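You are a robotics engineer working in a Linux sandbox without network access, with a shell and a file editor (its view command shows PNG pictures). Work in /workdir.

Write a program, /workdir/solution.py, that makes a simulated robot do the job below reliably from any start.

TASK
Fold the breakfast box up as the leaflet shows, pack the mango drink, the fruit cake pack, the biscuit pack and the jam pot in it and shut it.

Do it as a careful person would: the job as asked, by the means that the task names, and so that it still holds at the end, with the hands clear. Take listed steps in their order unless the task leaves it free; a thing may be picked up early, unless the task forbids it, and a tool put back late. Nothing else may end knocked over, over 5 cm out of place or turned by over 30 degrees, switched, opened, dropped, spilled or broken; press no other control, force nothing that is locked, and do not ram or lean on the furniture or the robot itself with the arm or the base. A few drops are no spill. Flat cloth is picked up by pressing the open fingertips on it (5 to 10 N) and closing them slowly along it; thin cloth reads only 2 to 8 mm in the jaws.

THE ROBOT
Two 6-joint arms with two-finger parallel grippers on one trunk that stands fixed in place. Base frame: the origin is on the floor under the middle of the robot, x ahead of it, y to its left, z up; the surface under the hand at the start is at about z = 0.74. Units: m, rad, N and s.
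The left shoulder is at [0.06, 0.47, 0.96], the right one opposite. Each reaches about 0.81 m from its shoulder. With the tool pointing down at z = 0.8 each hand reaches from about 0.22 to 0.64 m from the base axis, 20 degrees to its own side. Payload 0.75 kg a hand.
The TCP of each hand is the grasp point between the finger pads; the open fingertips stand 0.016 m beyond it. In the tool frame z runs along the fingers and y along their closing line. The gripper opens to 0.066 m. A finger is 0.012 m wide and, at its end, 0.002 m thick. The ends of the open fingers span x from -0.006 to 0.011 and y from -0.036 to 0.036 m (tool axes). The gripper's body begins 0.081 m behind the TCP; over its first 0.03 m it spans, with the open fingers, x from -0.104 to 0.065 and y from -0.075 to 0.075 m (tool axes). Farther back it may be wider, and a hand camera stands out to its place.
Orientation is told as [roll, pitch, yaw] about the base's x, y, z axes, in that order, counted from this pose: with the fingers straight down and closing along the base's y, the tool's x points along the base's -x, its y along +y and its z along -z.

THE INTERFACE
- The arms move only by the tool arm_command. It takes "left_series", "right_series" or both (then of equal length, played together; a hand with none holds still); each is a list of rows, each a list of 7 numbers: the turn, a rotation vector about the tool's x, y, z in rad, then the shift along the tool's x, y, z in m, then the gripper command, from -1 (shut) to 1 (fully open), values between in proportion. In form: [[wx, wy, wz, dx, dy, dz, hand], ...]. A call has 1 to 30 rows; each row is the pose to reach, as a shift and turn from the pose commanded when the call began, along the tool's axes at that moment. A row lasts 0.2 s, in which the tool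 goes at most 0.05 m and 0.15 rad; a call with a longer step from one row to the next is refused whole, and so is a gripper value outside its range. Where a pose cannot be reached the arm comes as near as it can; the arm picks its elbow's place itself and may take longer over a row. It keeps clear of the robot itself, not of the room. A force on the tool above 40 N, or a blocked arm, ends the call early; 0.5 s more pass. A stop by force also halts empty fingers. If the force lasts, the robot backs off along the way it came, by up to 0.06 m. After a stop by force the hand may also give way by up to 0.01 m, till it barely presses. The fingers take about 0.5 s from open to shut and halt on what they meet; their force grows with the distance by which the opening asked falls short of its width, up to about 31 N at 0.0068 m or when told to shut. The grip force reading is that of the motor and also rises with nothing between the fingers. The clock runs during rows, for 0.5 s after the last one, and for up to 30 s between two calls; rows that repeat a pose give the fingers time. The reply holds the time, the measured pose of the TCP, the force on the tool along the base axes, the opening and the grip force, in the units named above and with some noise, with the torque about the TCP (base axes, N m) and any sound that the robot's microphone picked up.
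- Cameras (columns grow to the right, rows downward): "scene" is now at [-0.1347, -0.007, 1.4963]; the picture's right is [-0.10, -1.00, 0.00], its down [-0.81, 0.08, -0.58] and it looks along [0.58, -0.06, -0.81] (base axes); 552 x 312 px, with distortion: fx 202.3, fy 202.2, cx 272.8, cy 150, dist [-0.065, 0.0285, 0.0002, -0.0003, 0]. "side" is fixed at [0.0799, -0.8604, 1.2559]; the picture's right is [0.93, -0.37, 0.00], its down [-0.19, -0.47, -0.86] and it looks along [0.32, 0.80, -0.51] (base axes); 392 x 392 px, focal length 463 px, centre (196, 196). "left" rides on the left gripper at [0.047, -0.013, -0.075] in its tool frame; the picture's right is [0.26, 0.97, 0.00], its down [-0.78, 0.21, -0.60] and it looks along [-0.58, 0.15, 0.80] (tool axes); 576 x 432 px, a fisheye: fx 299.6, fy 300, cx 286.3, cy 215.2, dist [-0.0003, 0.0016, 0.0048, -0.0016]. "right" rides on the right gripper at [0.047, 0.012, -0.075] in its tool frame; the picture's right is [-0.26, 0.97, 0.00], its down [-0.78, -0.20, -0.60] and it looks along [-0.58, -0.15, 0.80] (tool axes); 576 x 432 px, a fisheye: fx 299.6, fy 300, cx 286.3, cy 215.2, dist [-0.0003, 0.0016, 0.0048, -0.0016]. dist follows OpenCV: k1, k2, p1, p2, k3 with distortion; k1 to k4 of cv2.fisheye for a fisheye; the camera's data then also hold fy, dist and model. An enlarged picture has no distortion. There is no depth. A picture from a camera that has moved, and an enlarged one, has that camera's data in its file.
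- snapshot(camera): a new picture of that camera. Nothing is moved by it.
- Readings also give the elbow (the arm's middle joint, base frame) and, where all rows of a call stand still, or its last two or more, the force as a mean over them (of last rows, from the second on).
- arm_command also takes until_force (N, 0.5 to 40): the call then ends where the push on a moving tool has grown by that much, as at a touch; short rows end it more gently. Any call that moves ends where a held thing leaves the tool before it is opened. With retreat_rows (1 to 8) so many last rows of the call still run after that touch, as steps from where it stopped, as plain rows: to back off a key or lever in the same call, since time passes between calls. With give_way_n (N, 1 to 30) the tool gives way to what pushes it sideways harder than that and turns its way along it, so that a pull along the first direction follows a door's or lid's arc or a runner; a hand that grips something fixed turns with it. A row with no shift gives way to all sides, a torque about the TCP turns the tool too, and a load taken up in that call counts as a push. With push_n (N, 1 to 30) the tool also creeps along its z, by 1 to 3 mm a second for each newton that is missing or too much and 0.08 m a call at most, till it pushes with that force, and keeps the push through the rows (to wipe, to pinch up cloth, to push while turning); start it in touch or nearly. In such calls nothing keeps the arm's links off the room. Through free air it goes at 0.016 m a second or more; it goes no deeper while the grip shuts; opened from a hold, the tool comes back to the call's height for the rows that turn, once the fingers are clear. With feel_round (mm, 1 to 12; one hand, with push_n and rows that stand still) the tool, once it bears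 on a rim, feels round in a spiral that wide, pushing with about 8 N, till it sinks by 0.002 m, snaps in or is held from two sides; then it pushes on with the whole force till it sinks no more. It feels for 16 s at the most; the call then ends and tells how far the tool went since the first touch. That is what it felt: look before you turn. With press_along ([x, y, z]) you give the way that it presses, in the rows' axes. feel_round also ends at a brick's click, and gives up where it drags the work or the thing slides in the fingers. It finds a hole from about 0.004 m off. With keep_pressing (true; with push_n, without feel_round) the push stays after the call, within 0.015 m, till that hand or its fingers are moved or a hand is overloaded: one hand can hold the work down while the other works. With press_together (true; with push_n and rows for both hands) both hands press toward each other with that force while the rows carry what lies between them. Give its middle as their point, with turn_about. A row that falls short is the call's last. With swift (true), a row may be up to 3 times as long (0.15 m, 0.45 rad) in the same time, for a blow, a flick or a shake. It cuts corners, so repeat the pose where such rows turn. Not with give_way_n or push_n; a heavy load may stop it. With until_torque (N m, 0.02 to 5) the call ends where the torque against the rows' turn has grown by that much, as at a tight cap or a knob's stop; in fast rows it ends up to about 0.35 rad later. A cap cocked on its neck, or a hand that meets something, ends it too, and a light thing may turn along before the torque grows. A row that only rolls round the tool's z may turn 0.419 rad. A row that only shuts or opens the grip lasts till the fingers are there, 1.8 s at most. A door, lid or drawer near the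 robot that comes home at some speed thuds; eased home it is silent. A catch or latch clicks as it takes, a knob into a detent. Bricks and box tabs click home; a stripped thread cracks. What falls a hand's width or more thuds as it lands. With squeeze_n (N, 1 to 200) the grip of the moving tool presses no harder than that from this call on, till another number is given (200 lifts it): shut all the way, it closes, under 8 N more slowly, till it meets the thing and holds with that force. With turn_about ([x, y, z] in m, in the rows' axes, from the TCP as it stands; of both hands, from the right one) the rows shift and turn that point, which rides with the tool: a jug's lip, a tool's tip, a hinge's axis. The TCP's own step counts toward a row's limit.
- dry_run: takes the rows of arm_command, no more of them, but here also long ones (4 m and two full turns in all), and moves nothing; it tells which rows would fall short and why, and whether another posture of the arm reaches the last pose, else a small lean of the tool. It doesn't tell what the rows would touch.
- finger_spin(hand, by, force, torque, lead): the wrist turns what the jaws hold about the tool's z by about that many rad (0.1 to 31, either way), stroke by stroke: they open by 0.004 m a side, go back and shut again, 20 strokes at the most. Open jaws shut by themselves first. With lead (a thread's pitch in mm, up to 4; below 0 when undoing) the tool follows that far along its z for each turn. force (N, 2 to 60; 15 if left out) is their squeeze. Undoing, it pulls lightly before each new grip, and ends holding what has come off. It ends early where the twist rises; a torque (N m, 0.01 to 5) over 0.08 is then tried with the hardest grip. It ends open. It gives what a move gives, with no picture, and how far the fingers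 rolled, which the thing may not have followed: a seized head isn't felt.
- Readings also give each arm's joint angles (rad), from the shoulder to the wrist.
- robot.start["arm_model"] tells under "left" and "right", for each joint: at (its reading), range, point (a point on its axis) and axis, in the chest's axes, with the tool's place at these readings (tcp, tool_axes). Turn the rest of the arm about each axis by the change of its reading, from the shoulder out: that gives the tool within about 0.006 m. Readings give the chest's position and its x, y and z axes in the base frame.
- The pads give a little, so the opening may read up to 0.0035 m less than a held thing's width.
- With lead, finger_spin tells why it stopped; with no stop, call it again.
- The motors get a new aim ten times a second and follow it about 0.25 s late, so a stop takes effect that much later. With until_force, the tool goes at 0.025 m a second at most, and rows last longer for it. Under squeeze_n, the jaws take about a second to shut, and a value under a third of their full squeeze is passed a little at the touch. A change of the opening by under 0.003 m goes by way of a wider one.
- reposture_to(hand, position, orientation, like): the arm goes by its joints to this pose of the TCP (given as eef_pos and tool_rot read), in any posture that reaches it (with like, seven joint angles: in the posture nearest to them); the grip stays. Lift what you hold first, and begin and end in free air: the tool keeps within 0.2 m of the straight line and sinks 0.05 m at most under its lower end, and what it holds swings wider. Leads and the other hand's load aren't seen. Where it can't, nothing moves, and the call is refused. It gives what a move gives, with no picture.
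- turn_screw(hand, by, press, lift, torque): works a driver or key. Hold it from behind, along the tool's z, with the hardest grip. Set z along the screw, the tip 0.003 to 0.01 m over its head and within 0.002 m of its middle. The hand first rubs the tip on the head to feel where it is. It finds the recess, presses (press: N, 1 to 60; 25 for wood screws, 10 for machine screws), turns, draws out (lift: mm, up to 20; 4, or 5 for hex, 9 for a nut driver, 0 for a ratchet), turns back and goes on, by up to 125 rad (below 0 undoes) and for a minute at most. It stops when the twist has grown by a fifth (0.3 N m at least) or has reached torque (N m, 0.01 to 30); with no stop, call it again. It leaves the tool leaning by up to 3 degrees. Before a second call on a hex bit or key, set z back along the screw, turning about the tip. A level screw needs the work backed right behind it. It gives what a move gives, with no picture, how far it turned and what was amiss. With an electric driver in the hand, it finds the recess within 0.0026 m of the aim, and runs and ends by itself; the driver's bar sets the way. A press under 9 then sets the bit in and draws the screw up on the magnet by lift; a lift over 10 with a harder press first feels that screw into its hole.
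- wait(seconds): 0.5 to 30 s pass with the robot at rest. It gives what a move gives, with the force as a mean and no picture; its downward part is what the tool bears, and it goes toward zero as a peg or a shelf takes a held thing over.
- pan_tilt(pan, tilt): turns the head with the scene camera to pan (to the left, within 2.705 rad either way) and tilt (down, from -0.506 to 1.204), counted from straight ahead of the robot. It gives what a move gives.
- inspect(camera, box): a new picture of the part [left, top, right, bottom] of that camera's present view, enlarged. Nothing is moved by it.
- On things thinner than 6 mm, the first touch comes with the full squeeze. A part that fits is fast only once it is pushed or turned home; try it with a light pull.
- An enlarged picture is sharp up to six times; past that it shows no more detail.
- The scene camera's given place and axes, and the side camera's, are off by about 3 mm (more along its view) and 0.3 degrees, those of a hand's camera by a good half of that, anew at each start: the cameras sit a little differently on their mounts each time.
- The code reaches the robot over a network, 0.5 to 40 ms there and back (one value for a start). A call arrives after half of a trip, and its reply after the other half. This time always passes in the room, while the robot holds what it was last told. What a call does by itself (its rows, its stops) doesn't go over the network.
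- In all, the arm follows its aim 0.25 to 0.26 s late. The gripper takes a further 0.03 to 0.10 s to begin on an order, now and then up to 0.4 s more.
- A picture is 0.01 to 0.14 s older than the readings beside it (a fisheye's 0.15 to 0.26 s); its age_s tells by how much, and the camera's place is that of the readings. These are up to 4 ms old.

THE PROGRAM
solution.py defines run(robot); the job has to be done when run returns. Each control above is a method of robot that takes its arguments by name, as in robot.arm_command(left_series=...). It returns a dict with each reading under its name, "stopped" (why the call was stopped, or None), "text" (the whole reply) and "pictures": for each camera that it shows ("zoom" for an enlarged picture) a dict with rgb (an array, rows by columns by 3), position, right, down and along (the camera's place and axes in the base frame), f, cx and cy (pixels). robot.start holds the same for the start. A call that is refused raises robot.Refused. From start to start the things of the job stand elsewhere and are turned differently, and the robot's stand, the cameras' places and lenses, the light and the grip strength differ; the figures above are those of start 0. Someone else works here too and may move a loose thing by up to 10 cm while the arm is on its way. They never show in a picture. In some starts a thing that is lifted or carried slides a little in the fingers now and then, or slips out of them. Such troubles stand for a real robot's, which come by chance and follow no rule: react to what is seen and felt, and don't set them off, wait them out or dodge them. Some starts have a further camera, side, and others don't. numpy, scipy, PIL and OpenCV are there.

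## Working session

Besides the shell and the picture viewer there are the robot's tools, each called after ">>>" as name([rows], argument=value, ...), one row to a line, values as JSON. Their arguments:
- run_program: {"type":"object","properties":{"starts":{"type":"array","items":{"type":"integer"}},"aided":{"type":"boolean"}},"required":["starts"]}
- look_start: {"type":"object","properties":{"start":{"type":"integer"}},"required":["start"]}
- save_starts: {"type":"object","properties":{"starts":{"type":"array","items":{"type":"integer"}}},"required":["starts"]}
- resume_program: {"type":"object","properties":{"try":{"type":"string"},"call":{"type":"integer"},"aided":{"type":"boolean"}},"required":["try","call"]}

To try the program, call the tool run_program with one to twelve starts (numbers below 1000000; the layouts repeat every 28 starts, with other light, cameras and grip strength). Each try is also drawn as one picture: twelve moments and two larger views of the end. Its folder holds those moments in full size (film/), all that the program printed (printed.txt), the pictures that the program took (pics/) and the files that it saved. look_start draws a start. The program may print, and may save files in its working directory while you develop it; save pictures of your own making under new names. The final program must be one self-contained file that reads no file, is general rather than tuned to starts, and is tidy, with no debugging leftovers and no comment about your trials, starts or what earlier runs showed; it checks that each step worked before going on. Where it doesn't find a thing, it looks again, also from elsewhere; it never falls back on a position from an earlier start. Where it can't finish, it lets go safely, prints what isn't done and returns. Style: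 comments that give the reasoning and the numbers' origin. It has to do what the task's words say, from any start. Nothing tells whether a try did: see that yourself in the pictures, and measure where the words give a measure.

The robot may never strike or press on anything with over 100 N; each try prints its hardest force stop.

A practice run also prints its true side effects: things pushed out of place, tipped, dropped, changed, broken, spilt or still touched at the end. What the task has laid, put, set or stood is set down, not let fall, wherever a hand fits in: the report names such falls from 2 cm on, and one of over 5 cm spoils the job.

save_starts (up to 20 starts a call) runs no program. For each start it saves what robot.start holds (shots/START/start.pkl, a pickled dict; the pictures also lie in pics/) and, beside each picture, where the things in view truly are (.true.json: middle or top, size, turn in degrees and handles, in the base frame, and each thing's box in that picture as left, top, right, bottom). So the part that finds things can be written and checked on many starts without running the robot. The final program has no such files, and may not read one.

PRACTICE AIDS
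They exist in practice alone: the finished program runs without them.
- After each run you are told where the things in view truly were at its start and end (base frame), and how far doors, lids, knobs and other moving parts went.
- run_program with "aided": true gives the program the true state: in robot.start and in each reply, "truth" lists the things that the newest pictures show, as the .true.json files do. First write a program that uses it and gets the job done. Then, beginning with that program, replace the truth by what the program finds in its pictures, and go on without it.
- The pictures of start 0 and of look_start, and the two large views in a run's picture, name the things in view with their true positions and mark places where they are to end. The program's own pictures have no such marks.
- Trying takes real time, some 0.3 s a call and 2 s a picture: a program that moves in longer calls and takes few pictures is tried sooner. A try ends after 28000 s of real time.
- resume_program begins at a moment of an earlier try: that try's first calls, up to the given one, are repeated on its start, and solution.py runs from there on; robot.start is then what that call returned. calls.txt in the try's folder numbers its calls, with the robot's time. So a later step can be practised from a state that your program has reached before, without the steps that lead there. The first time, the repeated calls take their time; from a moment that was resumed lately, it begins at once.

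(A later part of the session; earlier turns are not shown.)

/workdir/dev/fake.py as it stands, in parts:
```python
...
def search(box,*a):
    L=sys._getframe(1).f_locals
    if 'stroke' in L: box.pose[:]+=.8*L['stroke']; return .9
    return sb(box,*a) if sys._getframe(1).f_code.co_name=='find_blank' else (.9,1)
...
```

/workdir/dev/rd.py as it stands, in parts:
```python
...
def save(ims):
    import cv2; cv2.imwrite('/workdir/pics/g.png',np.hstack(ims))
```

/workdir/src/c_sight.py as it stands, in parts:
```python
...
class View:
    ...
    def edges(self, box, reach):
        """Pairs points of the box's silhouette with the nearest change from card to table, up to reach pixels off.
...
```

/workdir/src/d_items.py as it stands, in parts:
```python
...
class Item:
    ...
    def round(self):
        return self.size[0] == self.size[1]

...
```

View /tmp/edge078.png

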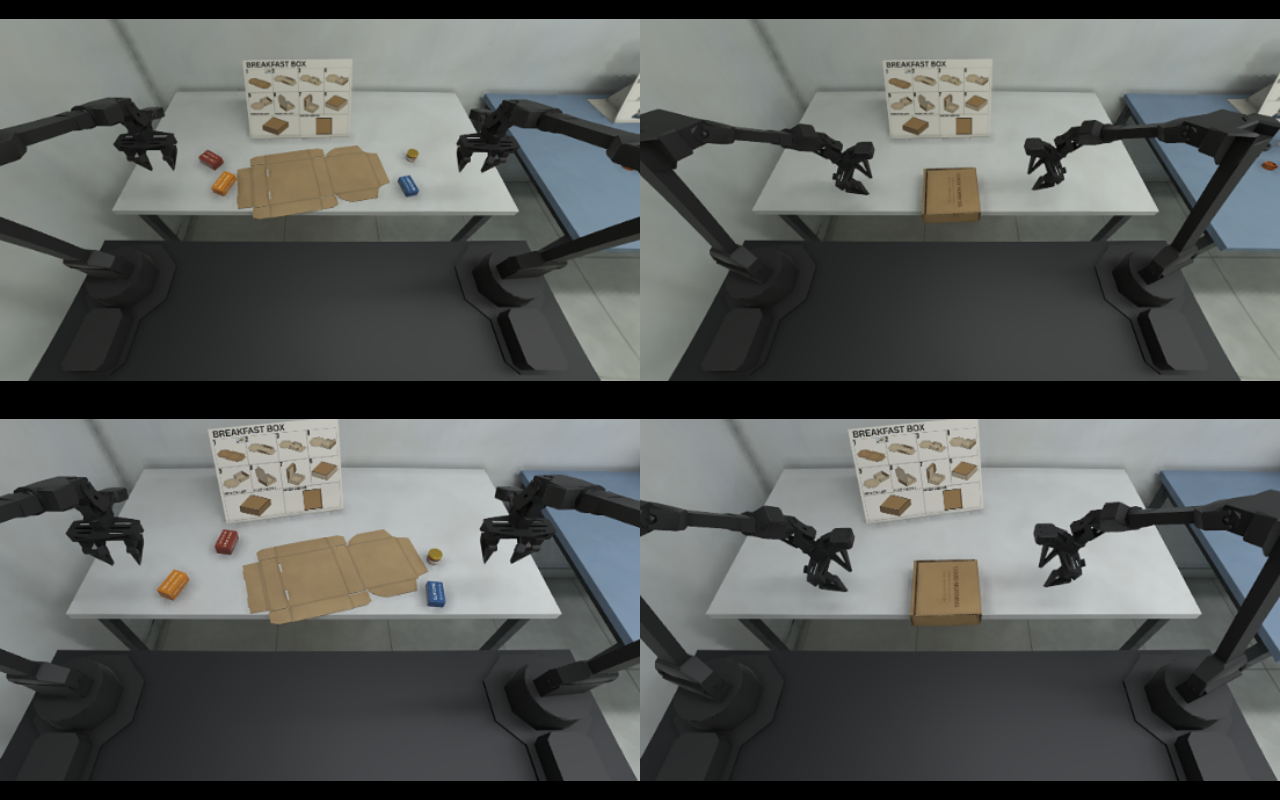

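```bash
cd /workdir && ls shots | sort -n | tr '\n' ' '; echo; sed -n 1,140p solution.py
```

```text
0 1 2 3 4 5 6 7 8 9 10 11 12 13 14 15 16 17 18 19 20 21 22 23 24 25 26 27 
"""Folds the breakfast box as its leaflet shows, packs the food in it and shuts it.

The blank is modelled as panels joined by creases. Fitting the model's silhouette to the pictures tells where the
box is and how far its creases are bent; at the outset the same fit calibrates the joints and the cameras, with the
flat blank as the target. Card springs back, so every crease is bent well past the angle at which it is to rest.
The arms are soft and their force readings are mostly friction, so forces are made by commanding beyond the touch,
and steps are judged by pictures, by the fingers' opening, by where the hand got to and by clicks. After a step
that fails, the hands let go, the box is found anew and the step is tried again.

Frames and names
  base frame  m and rad.
  box frame   mm and degrees, from the middle of the box's base: z up, y toward the lid, x toward the robot. It is
              left-handed where the lid lies to the left, so that one description of the moves serves both ways.
  near, far   the side of the box toward the robot, and the other one.
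  fore, rear  the hand on the side of the front wall, and the one on the side of the lid.
  waypoint    (point between the fingertips, tool axes, opening[, force to exert]), in the base frame.
"""
import re

import cv2
import numpy as np
from scipy.optimize import least_squares
from scipy.spatial.transform import Rotation as Rot

# ------------------------------------------------------------------------------------------------ moving the arms

X, Y, UP = np.eye(3)
# The tool's axes at zero roll, pitch and yaw, and the gripper's full opening in mm.
DOWN = np.diag([-1.0, 1.0, -1.0])
OPEN = 66.0
# Between the fingertips, from the TCP: they stand 16 mm beyond it and span -6 to 11 mm in x.
TIP = np.array([0.002, 0.0, 0.016])
# Link lengths from the robot's arm model; the upper arm has a 59.55 mm offset at the elbow, hence its BEND. Of the
# seven joints that are read the third never moves, so there are six here.
UPPER, BEND, FORE, HAND = np.hypot(0.3, 0.05955), np.arctan2(0.05955, 0.3), 0.3, 0.2
# The part of the joints' ranges in which the robot follows, keeping off the straight elbow and the straight wrist.
Q_LOW = np.array([-2.9, -1.7, 0.5, -2.9, 0.25, -2.9])
Q_HIGH = np.array([2.9, 1.12, 2.95, 2.9, 2.08, 2.9])
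# The joints' measured stiffness in N m per rad; it comes to about 1 N per mm at the fingertips.
STIFF = np.array([250.0, 265.0, 227.0, 78.0, 70.0, 10.0])


def unit(v):
    return np.asarray(v, float) / np.linalg.norm(v)


def turn(axis, angle):
    x, y, z = axis
    k = np.array([[0, -z, y], [z, 0, -x], [-y, x, 0]], float)
    return np.eye(3) + np.sin(angle) * k + (1 - np.cos(angle)) * k @ k


def spin(axis, degrees):
    return turn(axis, np.radians(degrees))


def rotvec(R):
    return Rot.from_matrix(R).as_rotvec()


def rotmat(w):
    return Rot.from_rotvec(w).as_matrix()


def tilted(along):
    """The least turn that takes straight down to this direction."""
    axis = np.cross(-UP, unit(along))
    return rotmat(axis / np.sinc(np.arccos(np.clip(-unit(along)[2], -1, 1)) / np.pi))


def hand(heading, lean_x=0.0, lean_y=0.0):
    """Tool axes: fingers down, the camera's side toward heading, the wrist leant toward x and y (all in degrees)."""
    c, s = np.cos(np.radians(heading)), np.sin(np.radians(heading))
    return rotmat(np.radians([-lean_y, lean_x, 0])) @ np.array([[c, s, 0], [s, -c, 0], [0, 0, -1]])


class Failed(Exception):
    """A step has not done what it was to do."""


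class OutOfReach(Failed):
    """The robot reports that a hand ended short of its aim."""


class Arm:
    """One arm: where it is (q, tip, R), where it is meant to be (aim, gap, push) and what it was told (cmd)."""

    def __init__(self, name, reply):
        self.name = name
        self.side = 1 if name == 'left' else -1
        self.shoulder = np.array([0.06, 0.47 * self.side, 0.96])
        # True joint angles less their readings, as the calibration finds them.
        self.offset = np.zeros(6)
        self.read(reply)
        # The first command is not told; it lies above the reading by the shoulder's sag.
        self.cmd = self.fk(self.q - np.eye(6)[1] * 0.012)
        self.aim, self.aim_q = (self.tip, self.R), self.q.copy()
        # Which way each joint has last been driven through its friction, from -1 to 1.
        self.slack = np.zeros(6)
        self.push = np.zeros(3)
        self.gap = OPEN / 1000

    def read(self, reply):
        # The tool's pose is read more finely than the joints are, so they are worked out from it.
        self.q = self.ik(np.array(reply[self.name + '_eef_pos']),
                         Rot.from_euler('xyz', reply[self.name + '_tool_rot']).as_matrix() @ DOWN)
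        p, self.R = self.fk(self.q + self.offset)
        self.tip = p + self.R @ TIP
        self.opening = reply[self.name + '_finger_gap']

    def fk(self, q):
        """The TCP and the tool's axes at these joint angles."""
        s = -self.side
        A = turn(UP, s * q[0])
        reach = UPPER * np.sin(q[1] + BEND) + FORE * np.sin(q[1] + q[2])
        rise = UPPER * np.cos(q[1] + BEND) + FORE * np.cos(q[1] + q[2])
        R = A @ turn(Y, q[1] + q[2]) @ turn(UP, s * q[3]) @ turn(Y, q[4]) @ turn(UP, s * q[5])
        return self.shoulder + A @ [reach, 0, rise] + HAND * R[:, 2], R

    def ik(self, p, R):
        """The joint angles for this TCP and these axes, with the elbow up."""
        s = -self.side
        w = p - HAND * R[:, 2] - self.shoulder
        heading, d = np.arctan2(w[1], w[0]), np.linalg.norm(w)
        elbow = np.arccos(np.clip((d * d - UPPER ** 2 - FORE ** 2) / (2 * UPPER * FORE), -1, 1))
        lean = np.arccos(w[2] / d) - np.arctan2(FORE * np.sin(elbow), UPPER + FORE * np.cos(elbow))
        W = (turn(UP, heading) @ turn(Y, lean + elbow)).T @ R
        return np.array([s * heading, lean - BEND, elbow + BEND, s * np.arctan2(W[1, 2], W[0, 2]),
                         np.arccos(np.clip(W[2, 2], -1, 1)), s * np.arctan2(W[2, 1], -W[2, 0])])

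    def jacobian(self, q):
        """How the fingertips move with each joint."""
        p, R = self.fk(q)
        moved = [self.fk(q + d) for d in np.eye(6) * 1e-6]
        return np.array([p2 - p + (R2 - R) @ TIP for p2, R2 in moved]).T / 1e-6

    def lead(self, q):
        """How far the command must lie beyond q for the joints to come to rest at q.

        Gravity makes them sag, and friction stops them short by a band. Both are fits to the readings, in mrad,
```

```bash
cd /workdir && python3 - <<'E'
import glob, json, re, numpy as np, cv2
from PIL import Image, ImageDraw
# top-down view of the table plane from each start's first scene picture
src={}
for f in glob.glob('shots/*/pics/*scene.png')+glob.glob('runs/*/pics/000_scene.png'):
    m=re.search(r'shots/(\d+)/|start(\d+)/',f); s=int(m.group(1) or m.group(2))
    src.setdefault(s,f)
print(len(src),'starts')
out={}
xs=np.arange(0.16,0.46,0.002); ys=np.arange(-0.42,0.42,0.004)
X,Y=np.meshgrid(xs,ys,indexing='ij')
for s,f in sorted(src.items()):
    try: c=json.load(open(f[:-4]+'.json'))
    except Exception as e: continue
    P=np.stack([X,Y,np.full_like(X,0.74)],-1)-np.array(c['position'])
    R=np.array([c['right'],c['down'],c['along']])
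    Q=P.reshape(-1,3)@R.T
    K=np.array([[c['f'],0,c['cx']],[0,c.get('fy',c['f']),c['cy']],[0,0,1]])
    uv,_=cv2.projectPoints(Q,np.zeros(3),np.zeros(3),K,np.array(c.get('dist',[0]*5),float))
    uv=uv.reshape(*X.shape,2).astype(np.float32)
    im=cv2.remap(np.array(Image.open(f).convert('RGB')),uv[...,0],uv[...,1],cv2.INTER_LINEAR).astype(float)
    prof=np.percentile(im[...,2],70,axis=1)
    top=prof[-20:].mean()
    i=np.argmax(prof>0.8*top)
    out.setdefault(s%28,[]).append((s,round(float(xs[i]),3)))
for k in sorted(out): print(k,out[k])
E
```

```text
105 starts
0 [(0, 0.24), (28, 0.23), (56, 0.232), (84, 0.236), (112, 0.234)]
1 [(1, 0.286), (29, 0.28), (57, 0.29), (85, 0.278), (113, 0.288)]
2 [(2, 0.282), (30, 0.264), (58, 0.284), (86, 0.282), (114, 0.286)]
3 [(3, 0.234), (31, 0.226), (59, 0.228), (87, 0.228), (115, 0.228)]
4 [(4, 0.224), (32, 0.22), (60, 0.224), (88, 0.224), (116, 0.224)]
5 [(5, 0.234), (33, 0.232), (61, 0.238), (89, 0.232), (117, 0.23)]
6 [(6, 0.232), (34, 0.23), (62, 0.228), (90, 0.238), (118, 0.234)]
7 [(7, 0.236), (35, 0.234), (63, 0.244), (119, 0.232)]
8 [(8, 0.236), (36, 0.232), (64, 0.236), (120, 0.236)]
9 [(9, 0.22), (37, 0.216), (65, 0.22), (121, 0.228)]
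10 [(10, 0.218), (38, 0.228), (66, 0.226), (122, 0.22)]
11 [(11, 0.232), (39, 0.228), (67, 0.232)]
12 [(12, 0.242), (40, 0.232), (124, 0.238)]
13 [(13, 0.23), (41, 0.236), (69, 0.232), (125, 0.238)]
14 [(14, 0.22), (70, 0.218), (126, 0.224)]
15 [(15, 0.222), (43, 0.22), (71, 0.224), (127, 0.224)]
16 [(16, 0.234), (72, 0.238), (128, 0.234)]
17 [(17, 0.23), (73, 0.228), (129, 0.222)]
18 [(18, 0.218), (74, 0.218), (130, 0.224)]
19 [(19, 0.282), (75, 0.286), (131, 0.226)]
20 [(20, 0.22), (76, 0.226), (132, 0.226)]
21 [(21, 0.222), (49, 0.22), (77, 0.23), (133, 0.22)]
22 [(22, 0.318), (50, 0.322), (78, 0.328), (134, 0.32)]
23 [(23, 0.232), (79, 0.228), (135, 0.232)]
24 [(24, 0.228), (80, 0.236)]
25 [(25, 0.232), (81, 0.234)]
26 [(26, 0.228), (54, 0.236), (82, 0.236)]
27 [(27, 0.222), (55, 0.22), (83, 0.226), (139, 0.228)]
```

```bash
cd /workdir && python3 - <<'E'
import glob, json, re, numpy as np, cv2
from PIL import Image, ImageDraw
xs=np.arange(0.56,0.16,-0.0025); ys=np.arange(0.45,-0.45,-0.0025)
X,Y=np.meshgrid(xs,ys,indexing='ij')
M=Image.new('RGB',(X.shape[1]*4,X.shape[0]*7))
for s in range(28):
    f=glob.glob(f'shots/{s}/pics/*scene.png')[0]
    c=json.load(open(f[:-4]+'.json'))
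    P=np.stack([X,Y,np.full_like(X,0.74)],-1)-np.array(c['position'])
    Q=P.reshape(-1,3)@np.array([c['right'],c['down'],c['along']]).T
    K=np.array([[c['f'],0,c['cx']],[0,c.get('fy',c['f']),c['cy']],[0,0,1]])
    uv,_=cv2.projectPoints(Q,np.zeros(3),np.zeros(3),K,np.array(c.get('dist',[0]*5),float))
    uv=uv.reshape(*X.shape,2).astype(np.float32)
    im=Image.fromarray(cv2.remap(np.array(Image.open(f).convert('RGB')),uv[...,0],uv[...,1],cv2.INTER_LINEAR))
    d=ImageDraw.Draw(im); d.text((3,3),str(s),fill=(255,0,0))
    for x,col in ((0.30,(0,255,0)),(0.335,(255,0,0))):
        v=(0.56-x)/0.0025; d.line([(0,v),(60,v)],fill=col); d.line([(300,v),(360,v)],fill=col)
    M.paste(im,((s%4)*X.shape[1],(s//4)*X.shape[0]))
M.save('/tmp/edges.png')
E
```

```text
(no output)
```

View /tmp/edges.png

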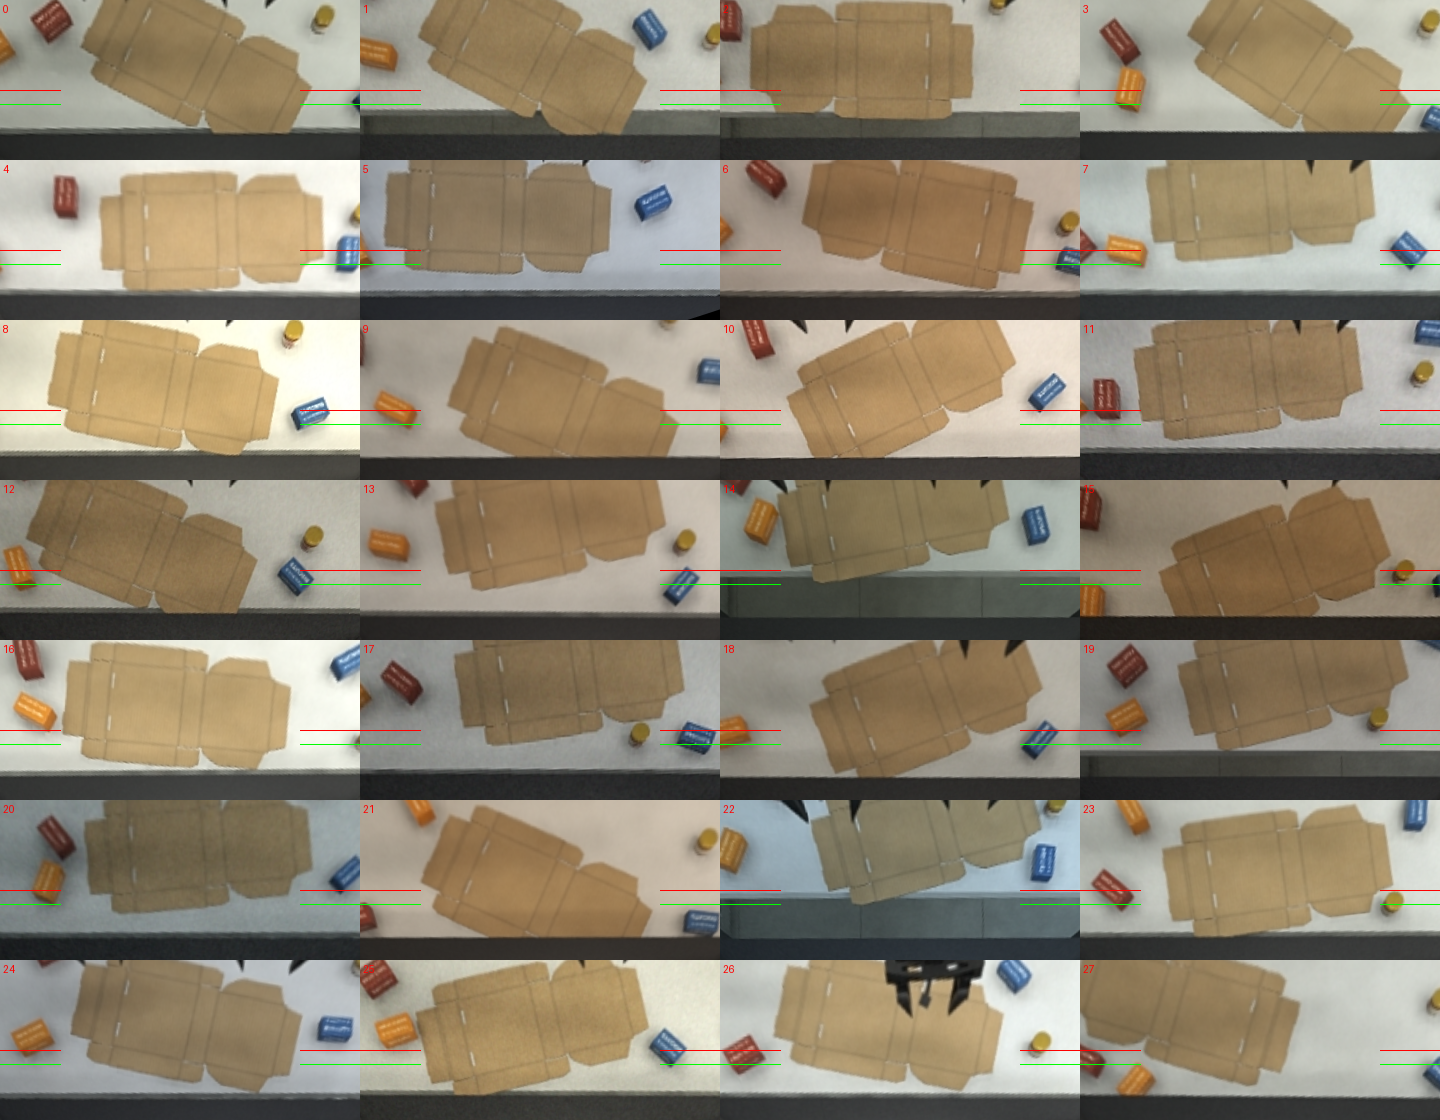

